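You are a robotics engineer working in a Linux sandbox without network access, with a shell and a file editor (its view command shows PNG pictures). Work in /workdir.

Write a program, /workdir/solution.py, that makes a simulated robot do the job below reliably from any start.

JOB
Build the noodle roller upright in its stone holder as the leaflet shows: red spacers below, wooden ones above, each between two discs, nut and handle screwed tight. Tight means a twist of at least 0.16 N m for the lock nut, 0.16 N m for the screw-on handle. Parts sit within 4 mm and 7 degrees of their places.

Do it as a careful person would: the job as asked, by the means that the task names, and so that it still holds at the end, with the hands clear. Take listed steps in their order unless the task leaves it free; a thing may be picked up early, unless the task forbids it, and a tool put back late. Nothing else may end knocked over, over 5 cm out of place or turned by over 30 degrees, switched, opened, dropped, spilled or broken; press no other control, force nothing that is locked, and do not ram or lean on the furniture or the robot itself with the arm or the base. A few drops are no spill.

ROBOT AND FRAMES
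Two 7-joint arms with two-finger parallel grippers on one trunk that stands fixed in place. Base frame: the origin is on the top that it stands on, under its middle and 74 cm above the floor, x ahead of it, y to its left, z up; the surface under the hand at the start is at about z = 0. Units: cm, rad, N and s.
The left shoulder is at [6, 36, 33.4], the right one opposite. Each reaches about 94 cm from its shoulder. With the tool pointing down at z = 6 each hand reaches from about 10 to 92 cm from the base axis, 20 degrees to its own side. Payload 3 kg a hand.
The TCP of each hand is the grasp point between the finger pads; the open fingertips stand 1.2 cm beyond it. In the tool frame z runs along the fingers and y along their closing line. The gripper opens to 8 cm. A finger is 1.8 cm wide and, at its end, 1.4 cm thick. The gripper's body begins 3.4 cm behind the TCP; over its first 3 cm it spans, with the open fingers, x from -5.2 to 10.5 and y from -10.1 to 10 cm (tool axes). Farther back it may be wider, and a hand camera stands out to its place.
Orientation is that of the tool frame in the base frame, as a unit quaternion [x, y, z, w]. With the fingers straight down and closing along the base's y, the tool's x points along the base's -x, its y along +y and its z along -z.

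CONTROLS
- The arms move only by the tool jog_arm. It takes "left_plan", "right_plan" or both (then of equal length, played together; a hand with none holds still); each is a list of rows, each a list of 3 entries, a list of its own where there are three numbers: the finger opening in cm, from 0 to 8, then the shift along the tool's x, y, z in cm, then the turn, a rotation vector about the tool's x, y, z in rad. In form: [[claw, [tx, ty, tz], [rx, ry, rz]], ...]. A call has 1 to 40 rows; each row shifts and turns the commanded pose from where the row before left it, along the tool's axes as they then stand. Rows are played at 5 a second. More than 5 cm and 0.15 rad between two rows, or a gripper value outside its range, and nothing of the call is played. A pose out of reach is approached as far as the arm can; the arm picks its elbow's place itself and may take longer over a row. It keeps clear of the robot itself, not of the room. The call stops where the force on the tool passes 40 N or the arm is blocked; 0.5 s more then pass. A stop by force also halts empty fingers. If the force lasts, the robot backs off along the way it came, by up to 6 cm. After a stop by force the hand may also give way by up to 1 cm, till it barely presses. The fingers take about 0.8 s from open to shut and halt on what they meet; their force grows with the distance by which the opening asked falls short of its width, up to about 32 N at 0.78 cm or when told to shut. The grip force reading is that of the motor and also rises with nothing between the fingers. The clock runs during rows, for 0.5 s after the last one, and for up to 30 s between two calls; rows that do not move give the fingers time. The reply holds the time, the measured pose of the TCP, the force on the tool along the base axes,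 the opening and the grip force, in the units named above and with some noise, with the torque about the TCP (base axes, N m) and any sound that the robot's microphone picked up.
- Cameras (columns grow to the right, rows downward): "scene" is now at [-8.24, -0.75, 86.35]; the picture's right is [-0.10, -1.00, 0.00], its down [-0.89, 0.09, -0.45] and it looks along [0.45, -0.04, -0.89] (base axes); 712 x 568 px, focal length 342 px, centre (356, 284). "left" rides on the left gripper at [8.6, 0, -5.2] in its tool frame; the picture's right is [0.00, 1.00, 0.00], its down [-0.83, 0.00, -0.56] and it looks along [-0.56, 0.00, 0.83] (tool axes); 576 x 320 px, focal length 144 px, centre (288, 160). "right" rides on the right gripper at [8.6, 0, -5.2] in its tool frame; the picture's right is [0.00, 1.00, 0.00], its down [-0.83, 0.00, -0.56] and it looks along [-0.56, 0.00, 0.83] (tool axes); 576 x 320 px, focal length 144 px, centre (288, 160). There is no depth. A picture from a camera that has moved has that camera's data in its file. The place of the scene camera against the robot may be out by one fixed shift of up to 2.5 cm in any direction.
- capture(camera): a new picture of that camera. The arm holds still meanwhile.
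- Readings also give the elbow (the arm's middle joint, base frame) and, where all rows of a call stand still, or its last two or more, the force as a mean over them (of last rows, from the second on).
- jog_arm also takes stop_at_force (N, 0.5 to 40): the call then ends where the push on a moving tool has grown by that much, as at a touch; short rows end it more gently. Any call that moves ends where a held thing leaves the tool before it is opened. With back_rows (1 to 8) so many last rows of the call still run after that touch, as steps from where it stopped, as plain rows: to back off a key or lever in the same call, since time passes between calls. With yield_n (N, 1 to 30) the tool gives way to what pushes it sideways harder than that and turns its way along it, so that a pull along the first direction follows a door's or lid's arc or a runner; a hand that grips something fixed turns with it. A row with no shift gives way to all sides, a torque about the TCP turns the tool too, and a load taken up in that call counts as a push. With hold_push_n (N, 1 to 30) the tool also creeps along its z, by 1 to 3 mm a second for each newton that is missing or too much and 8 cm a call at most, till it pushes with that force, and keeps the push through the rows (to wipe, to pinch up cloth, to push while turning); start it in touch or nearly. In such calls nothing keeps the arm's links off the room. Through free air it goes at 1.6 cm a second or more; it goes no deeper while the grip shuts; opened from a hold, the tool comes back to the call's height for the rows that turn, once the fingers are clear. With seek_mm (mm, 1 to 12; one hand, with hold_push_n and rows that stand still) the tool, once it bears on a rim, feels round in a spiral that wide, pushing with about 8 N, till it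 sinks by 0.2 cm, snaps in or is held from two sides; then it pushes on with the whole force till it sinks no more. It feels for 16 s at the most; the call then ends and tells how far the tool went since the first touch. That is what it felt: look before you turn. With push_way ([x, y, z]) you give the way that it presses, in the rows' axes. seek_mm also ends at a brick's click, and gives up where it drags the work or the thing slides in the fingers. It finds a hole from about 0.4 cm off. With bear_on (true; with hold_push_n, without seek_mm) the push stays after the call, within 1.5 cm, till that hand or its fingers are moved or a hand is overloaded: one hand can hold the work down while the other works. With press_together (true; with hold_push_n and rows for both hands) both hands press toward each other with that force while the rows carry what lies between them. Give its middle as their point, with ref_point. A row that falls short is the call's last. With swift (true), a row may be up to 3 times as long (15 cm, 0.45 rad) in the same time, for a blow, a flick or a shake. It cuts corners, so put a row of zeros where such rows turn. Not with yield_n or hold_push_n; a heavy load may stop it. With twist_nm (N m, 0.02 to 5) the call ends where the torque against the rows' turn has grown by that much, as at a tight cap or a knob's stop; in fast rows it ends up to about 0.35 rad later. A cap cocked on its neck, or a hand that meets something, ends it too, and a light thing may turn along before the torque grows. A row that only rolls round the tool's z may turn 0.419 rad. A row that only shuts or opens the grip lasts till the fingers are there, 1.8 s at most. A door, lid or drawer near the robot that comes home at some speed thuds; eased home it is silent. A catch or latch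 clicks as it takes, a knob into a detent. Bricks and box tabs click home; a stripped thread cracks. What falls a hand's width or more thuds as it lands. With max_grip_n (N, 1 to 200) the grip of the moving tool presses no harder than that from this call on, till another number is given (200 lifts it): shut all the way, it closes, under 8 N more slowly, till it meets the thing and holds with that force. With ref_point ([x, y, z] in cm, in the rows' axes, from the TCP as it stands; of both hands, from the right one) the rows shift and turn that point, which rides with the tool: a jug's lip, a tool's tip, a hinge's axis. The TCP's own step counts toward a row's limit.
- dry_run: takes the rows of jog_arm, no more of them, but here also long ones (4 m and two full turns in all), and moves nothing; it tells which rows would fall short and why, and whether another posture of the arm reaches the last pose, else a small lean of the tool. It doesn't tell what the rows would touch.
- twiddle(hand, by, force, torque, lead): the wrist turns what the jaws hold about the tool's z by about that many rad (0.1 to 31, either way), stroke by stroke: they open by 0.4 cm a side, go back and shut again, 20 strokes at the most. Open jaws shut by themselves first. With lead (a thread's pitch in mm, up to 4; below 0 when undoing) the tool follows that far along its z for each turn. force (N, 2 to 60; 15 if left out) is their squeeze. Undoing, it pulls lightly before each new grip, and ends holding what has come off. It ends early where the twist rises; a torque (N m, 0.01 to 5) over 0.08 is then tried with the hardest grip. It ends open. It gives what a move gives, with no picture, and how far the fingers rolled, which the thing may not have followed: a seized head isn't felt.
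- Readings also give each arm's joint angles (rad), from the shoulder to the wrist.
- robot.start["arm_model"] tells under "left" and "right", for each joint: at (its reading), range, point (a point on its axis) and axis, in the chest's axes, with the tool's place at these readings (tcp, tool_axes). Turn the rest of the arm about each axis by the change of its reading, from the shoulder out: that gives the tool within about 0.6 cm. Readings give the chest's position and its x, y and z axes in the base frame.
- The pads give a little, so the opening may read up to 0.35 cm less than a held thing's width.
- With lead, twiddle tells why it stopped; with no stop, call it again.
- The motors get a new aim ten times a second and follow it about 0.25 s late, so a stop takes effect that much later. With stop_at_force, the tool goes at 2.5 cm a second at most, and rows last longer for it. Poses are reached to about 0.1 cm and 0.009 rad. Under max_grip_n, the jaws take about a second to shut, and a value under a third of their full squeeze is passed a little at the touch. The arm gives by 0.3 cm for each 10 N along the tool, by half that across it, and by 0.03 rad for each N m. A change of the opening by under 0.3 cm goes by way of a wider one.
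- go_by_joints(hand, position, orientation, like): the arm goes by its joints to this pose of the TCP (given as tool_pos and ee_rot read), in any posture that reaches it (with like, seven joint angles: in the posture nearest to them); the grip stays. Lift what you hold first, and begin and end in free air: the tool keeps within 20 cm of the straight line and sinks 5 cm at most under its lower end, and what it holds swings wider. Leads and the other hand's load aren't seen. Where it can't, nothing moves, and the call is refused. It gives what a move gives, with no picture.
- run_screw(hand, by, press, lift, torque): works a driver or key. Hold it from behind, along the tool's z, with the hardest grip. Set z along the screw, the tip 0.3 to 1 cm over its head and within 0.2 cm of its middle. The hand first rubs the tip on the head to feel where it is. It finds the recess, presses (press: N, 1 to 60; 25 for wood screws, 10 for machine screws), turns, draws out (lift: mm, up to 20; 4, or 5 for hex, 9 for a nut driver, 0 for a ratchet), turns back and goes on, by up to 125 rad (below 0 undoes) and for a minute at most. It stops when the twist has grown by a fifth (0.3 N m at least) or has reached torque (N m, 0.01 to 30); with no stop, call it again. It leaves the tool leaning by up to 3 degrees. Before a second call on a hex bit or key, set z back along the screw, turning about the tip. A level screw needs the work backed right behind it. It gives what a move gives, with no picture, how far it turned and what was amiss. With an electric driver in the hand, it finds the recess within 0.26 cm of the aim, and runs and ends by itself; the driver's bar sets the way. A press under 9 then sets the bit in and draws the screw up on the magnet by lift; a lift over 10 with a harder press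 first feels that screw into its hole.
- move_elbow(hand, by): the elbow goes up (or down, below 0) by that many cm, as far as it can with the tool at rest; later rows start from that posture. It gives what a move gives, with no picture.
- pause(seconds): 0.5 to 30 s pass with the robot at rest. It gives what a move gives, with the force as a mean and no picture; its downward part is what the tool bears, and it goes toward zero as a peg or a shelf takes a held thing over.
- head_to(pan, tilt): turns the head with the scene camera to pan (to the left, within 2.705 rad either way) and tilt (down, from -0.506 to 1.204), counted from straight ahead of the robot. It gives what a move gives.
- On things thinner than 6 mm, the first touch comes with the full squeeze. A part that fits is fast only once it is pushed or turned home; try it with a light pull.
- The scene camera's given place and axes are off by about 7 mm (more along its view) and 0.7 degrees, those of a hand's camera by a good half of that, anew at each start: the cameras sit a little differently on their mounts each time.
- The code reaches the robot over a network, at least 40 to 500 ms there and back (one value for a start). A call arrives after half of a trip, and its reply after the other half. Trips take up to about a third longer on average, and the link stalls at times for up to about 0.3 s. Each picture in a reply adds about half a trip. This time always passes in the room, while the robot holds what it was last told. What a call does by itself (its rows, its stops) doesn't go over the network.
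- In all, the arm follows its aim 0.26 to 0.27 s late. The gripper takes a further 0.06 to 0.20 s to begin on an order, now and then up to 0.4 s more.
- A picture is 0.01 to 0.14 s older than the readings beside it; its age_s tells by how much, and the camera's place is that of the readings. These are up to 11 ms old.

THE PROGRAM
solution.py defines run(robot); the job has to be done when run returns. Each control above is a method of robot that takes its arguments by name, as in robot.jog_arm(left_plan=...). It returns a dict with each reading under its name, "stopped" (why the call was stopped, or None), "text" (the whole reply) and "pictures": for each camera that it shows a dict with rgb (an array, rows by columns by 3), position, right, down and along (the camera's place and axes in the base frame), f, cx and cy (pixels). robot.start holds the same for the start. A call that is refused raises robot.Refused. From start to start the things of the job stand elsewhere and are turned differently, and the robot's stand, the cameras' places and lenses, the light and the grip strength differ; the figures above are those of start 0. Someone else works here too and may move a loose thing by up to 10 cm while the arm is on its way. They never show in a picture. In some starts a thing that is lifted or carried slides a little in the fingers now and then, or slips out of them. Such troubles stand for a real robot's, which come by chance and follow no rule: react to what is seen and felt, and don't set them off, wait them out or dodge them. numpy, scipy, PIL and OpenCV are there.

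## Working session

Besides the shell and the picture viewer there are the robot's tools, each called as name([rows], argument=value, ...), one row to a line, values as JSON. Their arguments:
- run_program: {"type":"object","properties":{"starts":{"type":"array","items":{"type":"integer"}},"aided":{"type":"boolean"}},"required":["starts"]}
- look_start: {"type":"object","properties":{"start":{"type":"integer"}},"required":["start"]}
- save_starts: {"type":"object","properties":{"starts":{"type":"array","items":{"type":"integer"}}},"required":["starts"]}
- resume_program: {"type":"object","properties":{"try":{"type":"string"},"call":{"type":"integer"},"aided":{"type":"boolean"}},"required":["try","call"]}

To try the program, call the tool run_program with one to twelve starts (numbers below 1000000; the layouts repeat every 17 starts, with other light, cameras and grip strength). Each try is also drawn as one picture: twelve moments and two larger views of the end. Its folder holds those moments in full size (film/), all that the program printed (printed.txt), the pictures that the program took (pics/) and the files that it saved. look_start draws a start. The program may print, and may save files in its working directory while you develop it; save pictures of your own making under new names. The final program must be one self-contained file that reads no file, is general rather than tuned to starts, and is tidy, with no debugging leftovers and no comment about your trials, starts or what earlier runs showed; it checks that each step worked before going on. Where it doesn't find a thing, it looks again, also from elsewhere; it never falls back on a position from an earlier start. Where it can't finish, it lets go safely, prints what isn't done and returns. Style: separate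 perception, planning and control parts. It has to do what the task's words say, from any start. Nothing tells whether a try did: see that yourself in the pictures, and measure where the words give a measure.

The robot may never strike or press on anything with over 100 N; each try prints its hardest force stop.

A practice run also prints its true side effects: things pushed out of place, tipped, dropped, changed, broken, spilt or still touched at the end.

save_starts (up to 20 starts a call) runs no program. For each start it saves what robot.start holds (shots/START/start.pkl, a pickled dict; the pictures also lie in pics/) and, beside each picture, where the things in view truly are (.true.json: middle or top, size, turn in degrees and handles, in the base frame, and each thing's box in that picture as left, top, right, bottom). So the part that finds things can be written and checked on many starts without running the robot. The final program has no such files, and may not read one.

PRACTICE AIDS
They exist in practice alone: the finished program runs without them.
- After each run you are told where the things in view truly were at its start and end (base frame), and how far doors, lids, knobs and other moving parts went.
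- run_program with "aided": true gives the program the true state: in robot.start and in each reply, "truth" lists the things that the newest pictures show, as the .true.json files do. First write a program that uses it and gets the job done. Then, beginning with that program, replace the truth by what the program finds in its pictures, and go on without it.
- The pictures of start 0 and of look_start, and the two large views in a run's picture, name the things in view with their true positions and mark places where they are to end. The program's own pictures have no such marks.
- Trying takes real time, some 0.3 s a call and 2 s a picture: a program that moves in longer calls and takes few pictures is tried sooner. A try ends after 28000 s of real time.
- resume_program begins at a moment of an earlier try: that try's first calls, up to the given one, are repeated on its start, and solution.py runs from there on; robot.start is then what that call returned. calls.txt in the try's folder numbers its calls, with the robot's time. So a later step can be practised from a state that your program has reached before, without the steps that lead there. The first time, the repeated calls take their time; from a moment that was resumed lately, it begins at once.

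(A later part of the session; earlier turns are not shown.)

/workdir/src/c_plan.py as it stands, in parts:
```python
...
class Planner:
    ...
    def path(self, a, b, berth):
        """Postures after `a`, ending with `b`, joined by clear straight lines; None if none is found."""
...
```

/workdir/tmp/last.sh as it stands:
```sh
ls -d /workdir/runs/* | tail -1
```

```bash
cd /workdir; D=$(sh tmp/last.sh); cut -c1-230 $D/printed.txt | head -30; ls $D/pics/*t.png | xargs -n1 basename | tr '\n' ' '
```

```text
[36.51 -8.46 31.99] [ 0.35 -0.43  0.37  2.52  0.17  1.03  0.59]
     roller spindle [36.5, -8.5, 14.2] -101.0 0 
     fluted disc [36.6, -8.5, 31.3] -101.0 0 
97.0 r line p[36.48 -8.51 29.52] e[-0.03 -0.05  0.03] F[0.1, -0.2, -0.1] T[0.01, 0.01, 0.02] w5.01 g31.5 
     roller spindle [36.5, -8.5, 14.2] -101.0 0 
     fluted disc [36.6, -8.5, 28.8] -101.0 1 
101.5 r line p[36.52 -8.43 26.53] e[ 0.01 -0.12  0.04] F[-0.2, 0.1, 0.5] T[0.0, -0.03, 0.02] w5.01 g30.7 
     roller spindle [36.5, -8.5, 14.2] -101.0 0 
     fluted disc [36.6, -8.4, 25.8] -101.0 1 
108.5 r line p[36.54 -8.25 26.62] e[ 0.03 -0.04  0.13] F[1.1, 0.1, -0.3] T[-0.01, -0.01, -0.03] w5.01 g30.7 
     roller spindle [36.6, -8.4, 14.2] -101.0 0 
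     fluted disc [36.6, -8.3, 25.9] -101.0 1 
114.5 r line p[36.6  -8.54 26.1 ] e[ 0.09 -0.08  0.11] F[0.6, -0.5, 0.3] T[0.01, 0.01, 0.0] w5.01 g31.0 
     roller spindle [36.6, -8.5, 14.2] -101.0 0 
     fluted disc [36.7, -8.5, 25.4] -101.0 1 
116.8 r grip p[36.59 -8.54 26.1 ] e[ 0.08 -0.08  0.11] F[-0.3, 0.1, -0.1] T[-0.02, 0.02, 0.02] w6.5 g0.1 ['heard: thud']
     roller spindle [36.5, -8.5, 14.2] -101.0 0 
     fluted disc [36.5, -8.4, 9.3] -100.0 0 
     roller spindle [36.5, -8.5, 14.2] -101.0 0 
     fluted disc [36.5, -8.4, 9.3] -100.0 0 
122.6 r travel hops 1 plan 0.0 g14.9 8.5 sl0.27 dq0.04 q[ 0.94 -0.88 -0.96  2.77 -0.78  1.12  0.6 ]
127.0 l travel hops 2 plan 0.0 g4.8 7.7 sl0.40 dq0.03 q[-1.09 -0.46  2.14  2.63  1.01  0.45 -0.26]
131.9 l grip p[32.22  6.05  1.47] e[-0.08 -0.05  0.02] F[0.2, 0.4, -0.5] T[0.03, 0.0, 0.0] w2.66 g32.0 
141.0 l travel hops 3 plan 0.3 g2.5 8.4 sl0.86 dq0.03 q[-0.45 -0.08  1.4   2.12  0.09  1.04  0.38]
     roller spindle [36.5, -8.5, 14.2] -101.0 0 
     short spacer [36.6, -8.5, 31.2] 72.0 0 
     fluted disc [36.5, -8.4, 9.3] -100.0 0 
142.8 l line p[36.36 -8.61 29.49] e[-0.14 -0.11 -0.01] F[-0.5, 0.4, 0.0] T[0.0, -0.01, -0.01] w2.66 g31.8 
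     roller spindle [36.5, -8.5, 14.2] -101.0 0 
     short spacer [36.4, -8.6, 28.7] 72.0 0 
078_right.png 080_right.png 084_right.png 090_right.png 095_right.png 097_right.png 099_right.png 104_left.png 109_left.png 115_left.png 117_left.png 121_left.png 126_left.png 132_left.png 139_left.png 
```

```bash
cd /workdir && ls && cat src/a_head.py src/c_plan.py src/x_exp.py
```

```text
pics
runs
shots
solution.py
src
start0
tmp
"""Builds the noodle roller in its stone holder.

The order is the leaflet's: spindle, three times a disc and a red spacer, three times a disc
and a wooden spacer, the last disc, the lock nut, the handle.  Lengths are in cm, angles in rad.
The file has five parts: geometry, perception, planning, control and the job itself.
"""
from dataclasses import dataclass, field

import cv2
import numpy as np
from scipy import ndimage
from scipy.optimize import least_squares
from scipy.spatial.transform import Rotation

# ======================================================================================
# Geometry and the parts' measures
# ======================================================================================

EX, EY, UP = np.eye(3)
SIDES = ("left", "right")


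def unit(v):
    v = np.asarray(v, float)
    return v / np.linalg.norm(v, axis=-1, keepdims=True)


def turn(vector):
    """Rotation matrix of a rotation vector."""
    return Rotation.from_rotvec(vector).as_matrix()


def turn_vector(matrix):
    return Rotation.from_matrix(matrix).as_rotvec()


def heading(angle):
    return np.array([np.cos(angle), np.sin(angle), 0.0])


def pointing_down(yaw, lean=0.0, roll=0.0):
    """Tool axes with the camera looking toward `yaw`; `lean` swings the fingertips that way."""
    return turn(UP * yaw) @ turn(EX * roll) @ turn(-EY * lean) @ np.diag([-1.0, 1.0, -1.0])


def square_to(axis):
    """Two unit vectors square to `axis` and to each other."""
    first = unit(np.cross(EY if abs(axis[1]) < 0.9 else EX, axis))
    return first, np.cross(axis, first)


@dataclass
class Pose:
    p: np.ndarray
    R: np.ndarray

    def to_base(self, point):
        return np.asarray(point) @ self.R.T + self.p

    def to_tool(self, point):
        return (np.asarray(point) - self.p) @ self.R

    def moved(self, shift):
        return Pose(self.p + shift, self.R)

    def turned(self, vector, about):
        rotation = turn(vector)
        return Pose(about + rotation @ (self.p - about), rotation @ self.R)


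# ======================================================================================
# Planning
# ======================================================================================

# Balls that enclose the links, as (link, x, y, z, radius) from the shoulder with all joints at 0.
LINK_BALLS = np.array(
    [(0, -3, 0, -27, 10.0), (0, 0, 0, -20, 7.0), (1, 0, 0, -12, 6.3), (1, 0, 0, -5, 6.3)]
    + [(1, 0, y, 0, 6.3) for y in (-6.5, 0, 6.5)]
    + [(2, 0, 0, z, 6.3) for z in (8, 15)] + [(3, 1, 0, 22, 6.3)]
    + [(3, 8.25, y, 31.6, 6.3) for y in (-5, 0, 5)]
    + [(4, 3, 0, 38, 6.3), (4, 0, 0, 43, 6.2), (5, 0, 0, 49, 6.0)]
    + [(5, 0, s * y, z, r) for y, z, r in ((3, 55, 5), (7, 62, 4), (7, 70, 5.3)) for s in (-1, 1)]
    + [(6, 0, 0, 70, 5.4), (6, -8.8, 0, 66, 5.0), (6, -8.8, 0, 71, 5.0)]
    + [(7, -8.8, 0, 76, 4.9), (7, -8.8, 6, 77, 3.2)], float)
# Balls that enclose the gripper's body, its box and its camera, as (x, y, z, radius) in tool axes.
BODY_BALLS = np.array(
    [(0, y, -5.4, 2.25) for y in np.linspace(-8.2, 8.2, 9)]
    + [(0, y, -8.8, 2.9) for y in np.linspace(-7.6, 7.6, 5)]
    + [(-3.5, 0, -6.0, 2.7), (-3.5, 0, -7.5, 2.7), (9.6, 0, -6.6, 2.8), (5.5, 0, -8.4, 1.8)], float)
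# The same for one finger, with y counted from its pad.
FINGER_BALLS = np.array([(-0.35, 0.7, 0.5, 0.72), (0.35, 0.7, 0.5, 0.72), (-0.35, 0.75, -0.4, 0.75),
                         (0.35, 0.75, -0.4, 0.75), (0, 1.45, -1.4, 1.1), (0, 1.8, -2.6, 1.2)])
MOUNT_RODS = (((0, 0, 0), (0, 0, 3), 5.8), ((-12, 0, 10), (3.5, 0, 10), 3.6), ((-1, 0, 10), (-16, 0, 90), 3.2))
WALL_X = 73.0
NO_LOAD = np.zeros((0, 4))


def hand_balls(opening, load=NO_LOAD):
    """Balls of the gripper at this opening and of what it holds, in tool axes."""
    finger = FINGER_BALLS + (0, opening / 2, 0, 0)
    return np.vstack([BODY_BALLS, finger, finger * (1, -1, 1, 1), load])


class Kinematics:
    """One arm as a chain of turning joints; every method works on many postures at once."""

    def __init__(self, start, side):
        model = start["arm_model"][side]
        chest, axes = np.array(start["chest position"]), np.array(start["chest axes"]).T
        self.low, self.high = np.array(model["range"]).T
        self._set_chain(np.array(model["point"]) @ axes.T + chest, unit(np.array(model["axis"]) @ axes.T),
                        axes @ model["tcp"] + chest, axes @ np.array(model["tool_axes"]).T)
        tcp, tool_axes, points, joint_axes, _ = self.forward(-np.array([model["at"]]))
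        self._set_chain(points[0], joint_axes[0], tcp[0], tool_axes[0])
        self.shoulder = self.points[0]

    def _set_chain(self, points, axes, tcp, tool_axes):
        self.points, self.axes, self.tcp = points, axes, tcp
        self.tool_axes = Rotation.from_matrix(tool_axes).as_matrix()
        self.cross = np.array([np.cross(np.eye(3), axis) for axis in axes])

    def forward(self, q):
        """TCP, tool axes, joint points, joint axes and each link's motion."""
        R, t = np.tile(np.eye(3), (len(q), 1, 1)), np.zeros((len(q), 3))
        points, axes, links = [], [], [(R, t)]
        for angle, point, axis, K in zip(q.T[:, :, None, None], self.points, self.axes, self.cross):
            points.append(R @ point + t)
            axes.append(R @ axis)
            R = R @ (np.eye(3) + np.sin(angle) * K + (1 - np.cos(angle)) * (K @ K))
            t = points[-1] - R @ point
            links.append((R, t))
        return R @ self.tcp + t, R @ self.tool_axes, np.stack(points, 1), np.stack(axes, 1), links

    def pose(self, q):
        p, R = self.forward(np.array([q]))[:2]
        return Pose(p[0], R[0])

    def solve(self, p, R, q, steps=36):
        """Postures near the seeds `q` that reach the poses, eased away from the joints' ends."""
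        q = np.array(q, float)
        for step in range(steps):
            tcp, tool_axes, points, axes, _ = self.forward(q)
            error = np.hstack([(p - tcp) / 30, turn_vector(R @ tool_axes.transpose(0, 2, 1))])
            Jt = np.concatenate([np.cross(axes, tcp[:, None] - points) / 30, axes], 2)
            J = Jt.transpose(0, 2, 1)
            ease = np.maximum(self.low + 0.45 - q, 0) - np.maximum(q - self.high + 0.45, 0)
            ease = ease[..., None] * (0.6 if step < steps - 6 else 0.0)
            move = (ease + Jt @ np.linalg.solve(J @ Jt + 4e-4 * np.eye(6), error[..., None] - J @ ease))[..., 0]
            move *= np.minimum(1, 0.5 / np.abs(move).max(1, keepdims=True).clip(1e-9))
            q = np.clip(q + move, self.low + 0.02, self.high - 0.02)
        return q, np.linalg.norm(error, axis=1) < 1.5e-3

    def slack(self, q):
        return np.minimum(q - self.low, self.high - q).min(-1)

    def balls(self, q, hand):
        """Centres (postures, balls, 3) and radii of the links' balls followed by the hand's."""
        tcp, tool_axes, _, _, links = self.forward(q)
        centres = [links[int(link)][0] @ (self.shoulder + (x, y, z)) + links[int(link)][1]
                   for link, x, y, z, _ in LINK_BALLS]
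        of_hand = hand[:, :3] @ tool_axes.transpose(0, 2, 1) + tcp[:, None]
        return np.concatenate([np.stack(centres, 1), of_hand], 1), np.r_[LINK_BALLS[:, 4], hand[:, 3]]


def ball_gap(centres, radii, other_centres, other_radii):
    """Smallest gap between two sets of balls, for each posture."""
    squared = ((centres ** 2).sum(-1)[..., None] + (other_centres ** 2).sum(-1)[..., None, :]
               - 2 * centres @ np.swapaxes(other_centres, -1, -2))
    return (np.sqrt(squared.clip(0)) - radii[:, None] - other_radii).min((-1, -2))


def rod_distance(points, rods):
    """Distance from points to the nearest of some rods, each given as (end, end, radius)."""
    gap = np.full(points.shape[:-1], np.inf)
    for start, end, radius in rods:
        line, offset = np.subtract(end, start), points - start
        along = np.clip(offset @ line / (line @ line), 0, 1)
        gap = np.minimum(gap, np.linalg.norm(offset - along[..., None] * line, axis=-1) - radius)
    return gap


@dataclass
class Room:
    """What a hand must keep off: rods (end, end, radius), drums (centre, radius, top) and wedges."""
    rods: list = field(default_factory=list)
    drums: list = field(default_factory=list)
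    wedges: list = field(default_factory=list)

    def distance(self, points):
        """Distance to the nearest thing, the table left out."""
        gap = np.minimum(WALL_X - points[..., 0], rod_distance(points, self.rods))
        for centre, radius, top in self.drums:
            out = np.hypot(points[..., 0] - centre[0], points[..., 1] - centre[1]) - radius
            over = points[..., 2] - top
            gap = np.minimum(gap, np.hypot(out.clip(0), over.clip(0)) + np.maximum(out, over).clip(None, 0))
        for normals, offsets in self.wedges:
            gap = np.minimum(gap, (points @ normals.T - offsets).max(-1))
        return gap

    def hand_gap(self, poses, hand):
        """Clearance of the hand alone in each pose; only the fingertips may come near the table."""
        centres = np.array([pose.to_base(hand[:, :3]) for pose in poses])
        above = (centres[..., 2] - hand[:, 3])[:, :len(BODY_BALLS)]
        gap = np.minimum(self.distance(centres), rod_distance(centres, MOUNT_RODS)) - hand[:, 3]
        return np.minimum(gap.min(1), above.min(1))


class Planner:
    """Postures and joint paths of one arm that keep clear of the room and of the robot itself."""
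    LINK_MARGIN = 1.0

    def __init__(self, kinematics, room, hand, other_arm):
        self.kin, self.room, self.hand, self.other_arm = kinematics, room, hand, other_arm
        self.random = np.random.default_rng(0)

    def gaps(self, q):
        """Clearance of each posture from the room and from the robot."""
        centres, radii = self.kin.balls(q, self.hand)
        link = np.r_[LINK_BALLS[:, 0], np.full(len(self.hand), 8)]
        moving = link >= 2
        padded = (radii + self.LINK_MARGIN * (link < 8))[moving]
        from_room = np.minimum(self.room.distance(centres[:, moving]), centres[:, moving, 2]) - padded
        from_mount = (rod_distance(centres[:, moving], MOUNT_RODS) - radii[moving]).min(1) + 1.5
        base, fore, tip, hand = link <= 2, link == 5, link >= 6, link == 8
        from_robot = np.min([ball_gap(centres[:, tip], radii[tip], centres[:, base], radii[base]),
                             ball_gap(centres[:, hand], radii[hand], centres[:, fore], radii[fore]) + 4,
                             ball_gap(centres[:, moving], radii[moving], *self.other_arm), from_mount], 0)
        return from_room.min(1), from_robot

    def postures(self, poses, near, tries=24):
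        """Postures that reach the poses with the elbow up, and for each the number of its pose."""
        seeds = self.random.uniform(self.kin.low, self.kin.high, (len(poses), tries, 7))
        p = np.repeat([pose.p for pose in poses], tries, 0)
        R = np.repeat([pose.R for pose in poses], tries, 0)
        bearing = np.arctan2(*(p - self.kin.shoulder).T[1::-1]).reshape(-1, tries) * self.kin.axes[0, 2]
        seeds[..., 0] = bearing + self.random.normal(0, 0.6, bearing.shape)
        seeds[..., 1:4] = self.random.normal((0.3, 0, 2.3), (0.4, 0.6, 0.4), bearing.shape + (3,))
        seeds[:, 0] = near
        q, reached = self.kin.solve(p, R, seeds.reshape(-1, 7))
        reached &= self.kin.forward(q)[2][:, 3, 2] > self.kin.shoulder[2] - 2
        return q[reached], np.repeat(np.arange(len(poses)), tries)[reached]

    def _line(self, a, b):
        return np.linspace(a, b, int(np.abs(b - a).max() / 0.045) + 2)

    def _spare(self, q, ends, berth):
        """Clearance beyond what a path needs: `berth` in the open, less near its two ends."""
        from_room, from_robot = self.gaps(q)
        away = np.linalg.norm(self.kin.forward(q)[0][:, None] - ends[0], axis=-1)
        need = np.minimum(berth, (ends[1] - 0.3 + 0.3 * (away - 3).clip(0)).min(1))
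        return np.minimum(from_room - need, from_robot - min(2.5, ends[2].min() - 0.4))

    def _free(self, a, b, ends, berth):
        line = self._line(a, b)
        return all(self._spare(part, ends, berth).min() >= 0 for part in (line[2::5], line) if len(part))

    def _vias(self, a, b, ends, berth, count=110):
        """Clear postures scattered round the way from a to b, the shortest detours first."""
        share = self.random.choice([0.0, 0.25, 0.5, 0.75, 1.0], count)[:, None]
        seeds = a + share * (b - a) + self.random.normal(0, 0.12, (count, 7))
        p, R = self.kin.forward(seeds)[:2]
        lifted, _ = self.kin.solve(p + self.random.normal((0, 0, 10), (6, 6, 8), (count, 3)), R, seeds, 8)
        scattered = np.clip(seeds + self.random.normal(0, 0.4, (count, 7)), self.kin.low + 0.1, self.kin.high - 0.1)
        vias = np.vstack([lifted, scattered])
        vias = vias[(self._spare(vias, ends, berth) > 0.5) & (self.kin.slack(vias) > 0.08)]
        return vias[np.argsort(np.linalg.norm(vias - a, axis=1) + np.linalg.norm(vias - b, axis=1))]

    def path(self, a, b, berth):
        """Postures after `a`, ending with `b`, joined by clear straight lines; None if none is found."""
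        ends = (self.kin.forward(np.array([a, b]))[0], *self.gaps(np.array([a, b])))
        if self._free(a, b, ends, berth):
            return self._hops(a, b)
        from_a, to_b = [], []
        for via in self._vias(a, b, ends, berth)[:70]:
            first, second = self._free(a, via, ends, berth), self._free(via, b, ends, berth)
            if first and second:
                return self._hops(a, via) + self._hops(via, b)
            pairs = [(via, other) for other in to_b[:4] if first] + [(other, via) for other in from_a[:4] if second]
            for one, two in pairs:
                if self._free(one, two, ends, berth):
                    return self._hops(a, one) + self._hops(one, two) + self._hops(two, b)
            from_a += [via] * first
            to_b += [via] * second
        return None

    def _hops(self, a, b):
        """Cuts a joint line into pieces whose TCP stays as near to straight as go_by_joints asks."""
        tcp = self.kin.forward(self._line(a, b))[0]
        chord = tcp[-1] - tcp[0]
        along = np.clip((tcp - tcp[0]) @ chord / max(chord @ chord, 1e-6), 0, 1)
        bow = np.linalg.norm(tcp - tcp[0] - along[:, None] * chord, axis=1).max()
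        if bow < 15 and tcp[:, 2].min() > min(tcp[0, 2], tcp[-1, 2]) - 3.5:
            return [b]
        return self._hops(a, (a + b) / 2) + self._hops((a + b) / 2, b)


import pickle,time
np.set_printoptions(suppress=True,linewidth=200,precision=2)
class Rig:
    def __init__(s,robot):
        s.robot=robot; s.now=robot.start
        st=robot.start if 'arm_model' in robot.start else pickle.load(open('/workdir/shots/0/start.pkl','rb'))
        s.h={k:H(s,k,Kinematics(st,k)) for k in SIDES}; s.room=Room()
    def cap(s,c,names=()):
        r=s.robot.capture(camera=c)
        for t in r.get('truth',[]):
            if any(n in t['name'] for n in names) and np.hypot(t['centre'][0]-36.5,t['centre'][1]+8.5)<4 or t['centre'][2]>5 and names: print('    ',t['name'],t['centre'],t['yaw'],t['tilt'],{k:v for k,v in t.items() if k not in('name','centre','yaw','tilt','size','foot_top_z')} or '')
        return r
class H:
    def __init__(s,rig,side,kin):
        s.rig,s.side,s.kin=rig,side,kin; s.claw=s.rd('grip_width').__round__(1); s.aim=s.pose; s.load=NO_LOAD; s.quiet=False
    def rd(s,k): return s.rig.now[s.side+'_'+k]
    @property
    def pose(s): return Pose(np.array(s.rd('tool_pos')),Rotation.from_quat(s.rd('ee_rot')).as_matrix())
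    @property
    def q(s): return np.array(s.rd('joint angles'))
    def planner(s):
        o=s.rig.h['left' if s.side=='right' else 'right']
        c,r=o.kin.balls(o.q[None],hand_balls(o.claw))
        return Planner(s.kin,s.rig.room,hand_balls(s.claw,s.load),(c[0],r))
    def rep(s,w,r,show=True):
        s.rig.now=r
        extra=[l[:200] for l in r['text'].split('\n') if not l.startswith(('t:','left_','right_','chest','head','left joints','right joints'))]
        if show or extra: print(f"{r['t']} {s.side[0]} {w} p{s.pose.p} e{s.pose.p-s.aim.p} F{s.rd('wrist_force')} T{s.rd('wrist_torque')} w{s.rd('grip_width')} g{s.rd('grasp_force')}",extra or '')
        if r['stopped']: s.aim=s.pose
        return r
    def line(s,goal,step=4.5,hold=1,show=False,**kw):
        r=turn_vector(s.aim.R.T@goal.R); d=goal.p-s.aim.p
        n=int(max(1,np.ceil(np.linalg.norm(d)/step),np.ceil(np.linalg.norm(r)/.14)))
        rows=[[s.claw,((s.aim.R@turn(r*i/n)).T@d/n).tolist(),(r/n).tolist()] for i in range(n)]+[[s.claw,[0,0,0],[0,0,0]]]*hold
        s.aim=goal
        return s.rep('line',s.rig.robot.jog_arm(**{s.side+'_plan':rows},**kw),show)
    def by(s,d,**kw): return s.line(s.aim.moved(np.array(d,float)),**kw)
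    def grip(s,c,n=1,show=True,**kw):
        s.claw=c
        return s.rep('grip',s.rig.robot.jog_arm(**{s.side+'_plan':[[c,[0,0,0],[0,0,0]]]*n},**kw),show)
    def hop(s,w,ps):
        try:
            r=s.rig.robot.go_by_joints(hand=s.side,position=ps.p.tolist(),orientation=Rotation.from_matrix(ps.R).as_quat().tolist(),like=w.tolist())
            s.aim=ps; s.rep('joints',r,False); return True
        except s.rig.robot.Refused as e:
            print('refused',s.pose.p,ps.p)
            if np.abs(w-s.q).max()<.2: return False
            m=(w+s.q)/2
            return s.hop(m,s.kin.pose(m)) and s.hop(w,ps)
    def travel(s,poses,then=None,cost=None):
        P=s.planner(); t=time.time()
        q,i=P.postures(poses,s.q,16 if len(poses)>6 else 40)
        g1,g2=P.gaps(q); sl=s.kin.slack(q)
        if then is not None:
            q2,ok=s.kin.solve(np.array([poses[k].p+then for k in i]),np.array([poses[k].R for k in i]),q,12)
            g2=np.minimum(g2,P.gaps(q2)[1]); sl=np.minimum(sl,s.kin.slack(q2))*ok
        sc=np.minimum(g1,4)/4+np.minimum(g2,7)/4+np.minimum(sl,.4)*4-0.12*np.linalg.norm(q-s.q,axis=1)-(0 if cost is None else np.array(cost)[i])
        for b in np.argsort(-sc)[:6]:
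            t=time.process_time()
            path=P.path(s.q,q[b],5) or P.path(s.q,q[b],2.5)
            t=time.process_time()-t
            if path is None: print('nopath'); continue
            if all(s.hop(w,s.kin.pose(w) if w is not path[-1] else poses[i[b]]) for w in path):
                print(f"{s.rig.now['t']} {s.side[0]} travel hops {len(path)} plan {t:.1f} g{g1[b]:.1f} {g2[b]:.1f} sl{sl[b]:.2f} dq{np.abs(s.q-q[b]).max():.2f} q{s.q}")
                return i[b]
        raise RuntimeError('no travel')
def wedge(foot,yaw,w=42,d=19.3,h=26.5):
    f=heading(yaw); r=np.cross(UP,f); n1=unit(-f*h+UP*d/2); n2=unit(f*h+UP*d/2); foot=np.array([*foot,0])
    N=np.array([n1,n2,r,-r,UP]); return N,np.array([n1@foot,n2@(foot+f*d),r@foot+w/2,-r@foot+w/2,h])
SP=np.array([36.5,-8.5,0])
def room0():
    R=Room(); R.wedges.append(wedge((50.5,-12.5),np.radians(8))); R.drums+=[(SP,5.6,5),(SP,2.7,27.5),((43.8,26.9),1.4,8)]; return R
def thread(rig,h,xy,z,opening,offset=(0,0),rel=True):
    poses=[Pose(np.array([*xy,z+5]),pointing_down(y)) for y in np.arange(0,6.28,np.pi/8)]
    gap=rig.room.hand_gap([p.moved(-5*UP) for p in poses],hand_balls(opening))
    h.travel(poses,then=-5*UP,cost=-np.minimum(gap,1.5)*2); rig.cap(h.side)
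    h.claw=opening; h.by([0,0,-2.5]); h.by([0,0,-2.5],hold=2); p0=h.pose; h.grip(0,2); rig.cap(h.side)
    h.by([0,0,5]); h.load=np.array([[0,0,.5,1.5]])
    return p0
def over(rig,h,z):
    h.travel([Pose(SP+[0,0,z],pointing_down(y)) for y in np.arange(0,6.28,np.pi/6)],then=-6*UP)
def gj(h,p,R,near=None,like=None):
    P=h.planner(); ps=Pose(np.array(p,float),R)
    if like is None:
        q,i=P.postures([ps],h.q,60)
        sc=np.minimum(h.kin.slack(q),.4)*4-0.2*np.linalg.norm(q-(h.q if near is None else near),axis=1); like=q[np.argmax(sc)]
    g=P.gaps(P._line(h.q,like)); t=time.time(); t0=h.rig.now['t']
    try:
        r=h.rig.robot.go_by_joints(hand=h.side,position=ps.p.tolist(),orientation=Rotation.from_matrix(ps.R).as_quat().tolist(),like=list(like))
        dq=np.abs(like-h.q).max(); h.aim=ps; h.rep('joints',r,False); print('ok',p,like,f'line gaps {g[0].min():.1f} {g[1].min():.1f} dq {dq:.2f} dt {r["t"]-t0:.1f} real {time.time()-t:.1f}',np.abs(h.q-like).max().round(2)); return True
    except h.rig.robot.Refused as e: print('refused',p,like,f'line gaps {g[0].min():.1f} {g[1].min():.1f} end {g[0][-1]:.1f} real {time.time()-t:.1f}')
```

```bash
cd /workdir && cat tmp/show.py tmp/rect.py tmp/last.sh; ls runs; ls runs/008_start0; tail -60 solution.py; cat runs/008_start0/calls.txt | tail -80 | cut -c1-150
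```

```text
import sys, cv2, numpy as np, glob
# usage: show.py out scale rot files...
out=sys.argv[1]; sc=float(sys.argv[2]); rot=int(sys.argv[3]); cols=int(sys.argv[4])
ims=[]
for f in sys.argv[5:]:
    im=cv2.imread(f)
    if rot: im=im[::-1,::-1]
    im=cv2.resize(im,None,fx=sc,fy=sc,interpolation=cv2.INTER_CUBIC)
    cv2.putText(im,f.split('/')[-1][:-4],(5,18),0,0.6,(0,255,255),2)
    ims.append(im)
h=max(i.shape[0] for i in ims); w=max(i.shape[1] for i in ims)
ims=[np.pad(i,((0,h-i.shape[0]),(0,w-i.shape[1]),(0,0))) for i in ims]
while len(ims)%cols: ims.append(np.zeros_like(ims[0]))
cv2.imwrite(out,np.vstack([np.hstack(ims[k:k+cols]) for k in range(0,len(ims),cols)]))
import json,cv2,numpy as np
def rect(f,p,e1,e2,rng1,rng2,sc=60,grid=1,gain=1.3):
    im=cv2.imread(f+'.png'); c=json.load(open(f+'.json'))
    u=np.arange(rng1[0],rng1[1],1/sc); v=np.arange(rng2[0],rng2[1],1/sc)
    U,V=np.meshgrid(u,v)
    X=np.array(p)+U[...,None]*np.array(e1)+V[...,None]*np.array(e2)-np.array(c['position'])
    z=X@c['along']; mx=(c['cx']+c['f']*(X@c['right'])/z-.5).astype('f4'); my=(c['cy']+c['f']*(X@c['down'])/z-.5).astype('f4')
    o=cv2.remap(im,mx,my,cv2.INTER_CUBIC); o=np.clip(o*float(gain),0,255).astype('u1')
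    for a in np.arange(np.ceil(rng1[0]),rng1[1],grid):
        x=int((a-rng1[0])*sc); o[::4,x]=(0,255,255) if a==0 else (0,200,0); cv2.putText(o,str(int(a)),(x+2,12),0,.4,(0,255,255))
    for a in np.arange(np.ceil(rng2[0]),rng2[1],grid):
        x=int((a-rng2[0])*sc); o[x,::4]=(0,255,255) if a==0 else (0,200,0); cv2.putText(o,str(int(a)),(2,x+12),0,.4,(0,255,255))
    return o
ls -d /workdir/runs/* | tail -1
002_start0
003_start0
004_start0
005_start0
006_start0
007_start0
008_start0
calls.txt
film
film.png
pics
printed.txt
solution.py
        q,i=P.postures(poses,s.q,16 if len(poses)>6 else 40)
        g1,g2=P.gaps(q); sl=s.kin.slack(q)
        if then is not None:
            q2,ok=s.kin.solve(np.array([poses[k].p+then for k in i]),np.array([poses[k].R for k in i]),q,12)
            g2=np.minimum(g2,P.gaps(q2)[1]); sl=np.minimum(sl,s.kin.slack(q2))*ok
        sc=np.minimum(g1,4)/4+np.minimum(g2,7)/4+np.minimum(sl,.4)*4-0.12*np.linalg.norm(q-s.q,axis=1)-(0 if cost is None else np.array(cost)[i])
        for b in np.argsort(-sc)[:6]:
            t=time.process_time()
            path=P.path(s.q,q[b],5) or P.path(s.q,q[b],2.5)
            t=time.process_time()-t
            if path is None: print('nopath'); continue
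            if all(s.hop(w,s.kin.pose(w) if w is not path[-1] else poses[i[b]]) for w in path):
                print(f"{s.rig.now['t']} {s.side[0]} travel hops {len(path)} plan {t:.1f} g{g1[b]:.1f} {g2[b]:.1f} sl{sl[b]:.2f} dq{np.abs(s.q-q[b]).max():.2f} q{s.q}")
                return i[b]
        raise RuntimeError('no travel')
def wedge(foot,yaw,w=42,d=19.3,h=26.5):
    f=heading(yaw); r=np.cross(UP,f); n1=unit(-f*h+UP*d/2); n2=unit(f*h+UP*d/2); foot=np.array([*foot,0])
    N=np.array([n1,n2,r,-r,UP]); return N,np.array([n1@foot,n2@(foot+f*d),r@foot+w/2,-r@foot+w/2,h])
SP=np.array([36.5,-8.5,0])
def room0():
    R=Room(); R.wedges.append(wedge((50.5,-12.5),np.radians(8))); R.drums+=[(SP,5.6,5),(SP,2.7,27.5),((43.8,26.9),1.4,8)]; return R
def thread(rig,h,xy,z,opening,offset=(0,0),rel=True):
    poses=[Pose(np.array([*xy,z+5]),pointing_down(y)) for y in np.arange(0,6.28,np.pi/8)]
    gap=rig.room.hand_gap([p.moved(-5*UP) for p in poses],hand_balls(opening))
    h.travel(poses,then=-5*UP,cost=-np.minimum(gap,1.5)*2); rig.cap(h.side)
    h.claw=opening; h.by([0,0,-2.5]); h.by([0,0,-2.5],hold=2); p0=h.pose; h.grip(0,2); rig.cap(h.side)
    h.by([0,0,5]); h.load=np.array([[0,0,.5,1.5]])
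    return p0
def over(rig,h,z):
    h.travel([Pose(SP+[0,0,z],pointing_down(y)) for y in np.arange(0,6.28,np.pi/6)],then=-6*UP)
def gj(h,p,R,near=None,like=None):
    P=h.planner(); ps=Pose(np.array(p,float),R)
    if like is None:
        q,i=P.postures([ps],h.q,60)
        sc=np.minimum(h.kin.slack(q),.4)*4-0.2*np.linalg.norm(q-(h.q if near is None else near),axis=1); like=q[np.argmax(sc)]
    g=P.gaps(P._line(h.q,like)); t=time.time(); t0=h.rig.now['t']
    try:
        r=h.rig.robot.go_by_joints(hand=h.side,position=ps.p.tolist(),orientation=Rotation.from_matrix(ps.R).as_quat().tolist(),like=list(like))
        dq=np.abs(like-h.q).max(); h.aim=ps; h.rep('joints',r,False); print('ok',p,like,f'line gaps {g[0].min():.1f} {g[1].min():.1f} dq {dq:.2f} dt {r["t"]-t0:.1f} real {time.time()-t:.1f}',np.abs(h.q-like).max().round(2)); return True
    except h.rig.robot.Refused as e: print('refused',p,like,f'line gaps {g[0].min():.1f} {g[1].min():.1f} end {g[0][-1]:.1f} real {time.time()-t:.1f}')
def run(robot):
    rig=Rig(robot); L,R=rig.h['left'],rig.h['right']; rig.room=room0(); R.claw=0
    print(R.pose.p,R.q)
    rig.cap('right',['disc','spindle'])
    R.by([0,0,-2.5],show=True); rig.cap('right',['disc'])
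    for off in (.15,.25):
        R.by([0,off,0]); a=R.aim
        R.by([0,0,-3.],step=.4,show=True,stop_at_force=4); rig.cap('right',['disc','spindle'])
        R.line(a); R.by([0,-off,0])
    R.by([0,0,-3.5],step=.4,show=True,stop_at_force=4); rig.cap('right',['disc','spindle'])
    R.grip(6.5,3); R.load=NO_LOAD; rig.cap('right',['disc','spindle']); R.by([0,0,7]); rig.cap('right',['disc','spindle'])
    R.travel([Pose(np.array([40,-36,25.]),pointing_down(0))])
    thread(rig,L,(32.3,6.1),1.45,5); over(rig,L,32); rig.cap('left',['spacer','spindle'])
    L.by([0,0,-2.5],show=True); rig.cap('left',['spacer'])
    for off in (.15,.25,.35):
        L.by([off,0,0]); a=L.aim
        L.by([0,0,-3.],step=.4,show=True,stop_at_force=4); rig.cap('left',['spacer','spindle'])
        L.line(a); L.by([-off,0,0])
    L.by([0,0,-3.5],step=.4,show=True,stop_at_force=4)
    L.grip(4.5,3); L.load=NO_LOAD; L.by([0,0,7]); rig.cap('left',['disc','spacer','spindle']); rig.cap('scene')
32 51.7 s jog_arm
33 53.0 s jog_arm
34 54.2 s jog_arm
35 55.5 s jog_arm
36 56.8 s jog_arm
37 58.0 s jog_arm
38 59.3 s jog_arm
39 60.6 s jog_arm
40 62.0 s jog_arm
41 63.2 s jog_arm
42 69.3 s go_by_joints
43 70.8 s go_by_joints
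44 71.1 s capture
45 72.6 s jog_arm
46 74.1 s jog_arm
47 75.7 s jog_arm
48 76.1 s capture
49 77.7 s jog_arm
50 79.1 s go_by_joints
51 80.5 s go_by_joints
52 81.9 s go_by_joints
53 83.3 s go_by_joints
54 89.7 s go_by_joints
55 92.0 s go_by_joints
56 94.0 s go_by_joints
57 95.2 s go_by_joints
58 95.5 s capture
59 97.0 s jog_arm
60 97.4 s capture
61 98.8 s jog_arm
62 101.5 s jog_arm
63 101.8 s capture
64 103.3 s jog_arm
65 104.6 s jog_arm
66 105.9 s jog_arm
67 108.5 s jog_arm
68 108.9 s capture
69 110.3 s jog_arm
70 111.6 s jog_arm
71 114.5 s jog_arm
72 114.8 s capture
73 116.8 s jog_arm
74 117.2 s capture
75 118.8 s jog_arm
76 119.2 s capture
77 122.6 s go_by_joints
78 125.0 s go_by_joints
79 127.0 s go_by_joints
80 127.3 s capture
81 128.8 s jog_arm
82 130.3 s jog_arm
83 131.9 s jog_arm
84 132.3 s capture
85 134.0 s jog_arm
86 136.5 s go_by_joints
87 138.8 s go_by_joints
88 141.0 s go_by_joints
89 141.3 s capture
90 142.8 s jog_arm
91 143.1 s capture
92 144.6 s jog_arm
93 147.3 s jog_arm
94 147.6 s capture
95 149.1 s jog_arm
96 150.3 s jog_arm
97 151.6 s jog_arm
98 153.2 s jog_arm
99 153.6 s capture
100 155.1 s jog_arm
101 156.3 s jog_arm
102 157.6 s jog_arm
103 159.2 s jog_arm
104 159.6 s capture
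105 161.0 s jog_arm
106 162.3 s jog_arm
107 165.1 s jog_arm
108 166.8 s jog_arm
109 168.3 s jog_arm
110 168.7 s capture
111 169.2 s capture
```

View /workdir/start0/pics/000_scene.png

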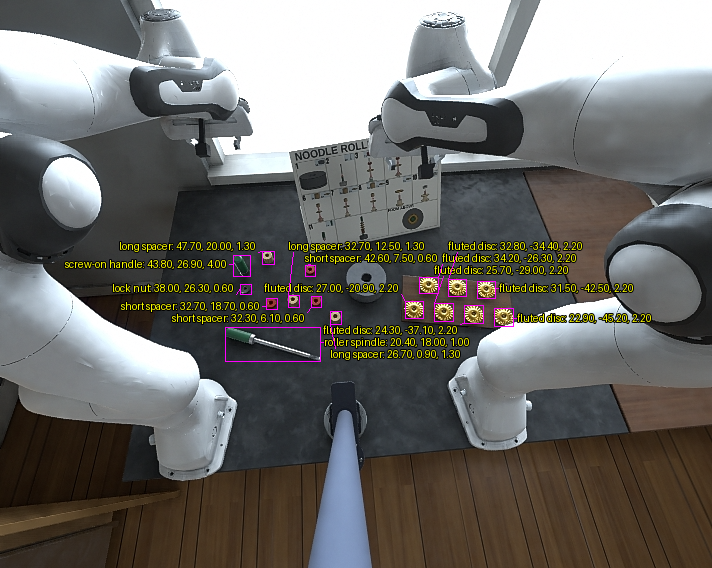

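```bash
cd /workdir && ls runs/008_start0/pics | grep png | tr '\n' ' '; ls shots/0 shots/0/pics; python3 -c "
import json
t=json.load(open('shots/0/pics/000_scene.true.json')) if __import__('os').path.exists('shots/0/pics/000_scene.true.json') else None
print(type(t))
for x in (t if isinstance(t,list) else t.get('things',t)): print(x)
" | cut -c1-260; python3 tmp/show.py tmp/m.png 1 1 2 $(ls runs/008_start0/pics/*.png | grep -v scene | tail -16 | head -8)
```

```text
078_right.png 080_right.png 084_right.png 090_right.png 095_right.png 097_right.png 099_right.png 104_left.png 109_left.png 115_left.png 117_left.png 121_left.png 126_left.png 132_left.png 139_left.png 140_scene.png shots/0:
pics
start.pkl

shots/0/pics:
000_left.json
000_left.png
000_left.true.json
000_right.json
000_right.png
000_right.true.json
000_scene.json
000_scene.png
000_scene.true.json
<class 'dict'>
{'name': 'roller spindle', 'centre': [20.4, 18.0, 1.0], 'size': [2.6, 2.6, 26.4], 'yaw': 147.0, 'tilt': 93, 'foot_top_z': [-1.1, 3.2], 'box': [225, 327, 320, 361]}
{'name': 'fluted disc', 'centre': [27.0, -20.9, 2.2], 'size': [5.2, 5.2, 0.6], 'yaw': -100.0, 'tilt': 0, 'foot_top_z': [1.9, 2.5], 'box': [405, 301, 423, 318]}
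{'name': 'short spacer', 'centre': [32.3, 6.1, 0.6], 'size': [2.8, 2.8, 1.3], 'yaw': 79.0, 'tilt': 0, 'foot_top_z': [0.0, 1.3], 'box': [311, 296, 321, 307]}
{'name': 'fluted disc', 'centre': [25.7, -29.0, 2.2], 'size': [5.2, 5.2, 0.6], 'yaw': -100.0, 'tilt': 0, 'foot_top_z': [1.9, 2.5], 'box': [434, 303, 453, 321]}
{'name': 'short spacer', 'centre': [32.7, 18.7, 0.6], 'size': [2.8, 2.8, 1.3], 'yaw': -86.0, 'tilt': 0, 'foot_top_z': [0.0, 1.3], 'box': [266, 298, 277, 309]}
{'name': 'fluted disc', 'centre': [24.3, -37.1, 2.2], 'size': [5.2, 5.2, 0.6], 'yaw': -100.0, 'tilt': 0, 'foot_top_z': [1.9, 2.5], 'box': [464, 305, 483, 323]}
{'name': 'short spacer', 'centre': [42.6, 7.5, 0.6], 'size': [2.8, 2.8, 1.3], 'yaw': -32.0, 'tilt': 0, 'foot_top_z': [0.0, 1.3], 'box': [305, 265, 315, 276]}
{'name': 'fluted disc', 'centre': [22.9, -45.2, 2.2], 'size': [5.2, 5.2, 0.6], 'yaw': -100.0, 'tilt': 0, 'foot_top_z': [1.9, 2.5], 'box': [494, 308, 513, 326]}
{'name': 'long spacer', 'centre': [32.7, 12.5, 1.3], 'size': [2.8, 2.8, 2.5], 'yaw': 170.0, 'tilt': 0, 'foot_top_z': [0.0, 2.5], 'box': [288, 295, 299, 307]}
{'name': 'fluted disc', 'centre': [34.2, -26.3, 2.2], 'size': [5.2, 5.2, 0.6], 'yaw': -100.0, 'tilt': 0, 'foot_top_z': [1.9, 2.5], 'box': [419, 277, 438, 293]}
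{'name': 'long spacer', 'centre': [26.7, 0.9, 1.3], 'size': [2.8, 2.8, 2.5], 'yaw': -89.0, 'tilt': 0, 'foot_top_z': [0.0, 2.5], 'box': [330, 311, 341, 324]}
{'name': 'fluted disc', 'centre': [32.8, -34.4, 2.2], 'size': [5.2, 5.2, 0.6], 'yaw': -100.0, 'tilt': 0, 'foot_top_z': [1.9, 2.5], 'box': [448, 279, 466, 296]}
{'name': 'long spacer', 'centre': [47.7, 20.0, 1.3], 'size': [2.8, 2.8, 2.5], 'yaw': -71.0, 'tilt': 0, 'foot_top_z': [0.0, 2.5], 'box': [262, 251, 274, 264]}
{'name': 'fluted disc', 'centre': [31.5, -42.5, 2.2], 'size': [5.2, 5.2, 0.6], 'yaw': -100.0, 'tilt': 0, 'foot_top_z': [1.9, 2.5], 'box': [477, 281, 495, 298]}
{'name': 'lock nut', 'centre': [38.0, 26.3, 0.6], 'size': [2.9, 2.9, 1.1], 'yaw': -79.0, 'tilt': 0, 'foot_top_z': [0.0, 1.1], 'box': [240, 284, 251, 294]}
{'name': 'screw-on handle', 'centre': [43.8, 26.9, 4.0], 'size': [2.6, 2.6, 8.0], 'yaw': -82.0, 'tilt': 0, 'foot_top_z': [0.0, 8.0], 'box': [233, 255, 250, 276]}
```

```bash
cd /workdir && python3 tmp/show.py tmp/m.png 1.3 1 2 runs/008_start0/pics/{078_right,080_right,084_right,099_right,104_left,109_left,115_left,117_left}.png
```

```text
(no output)
```

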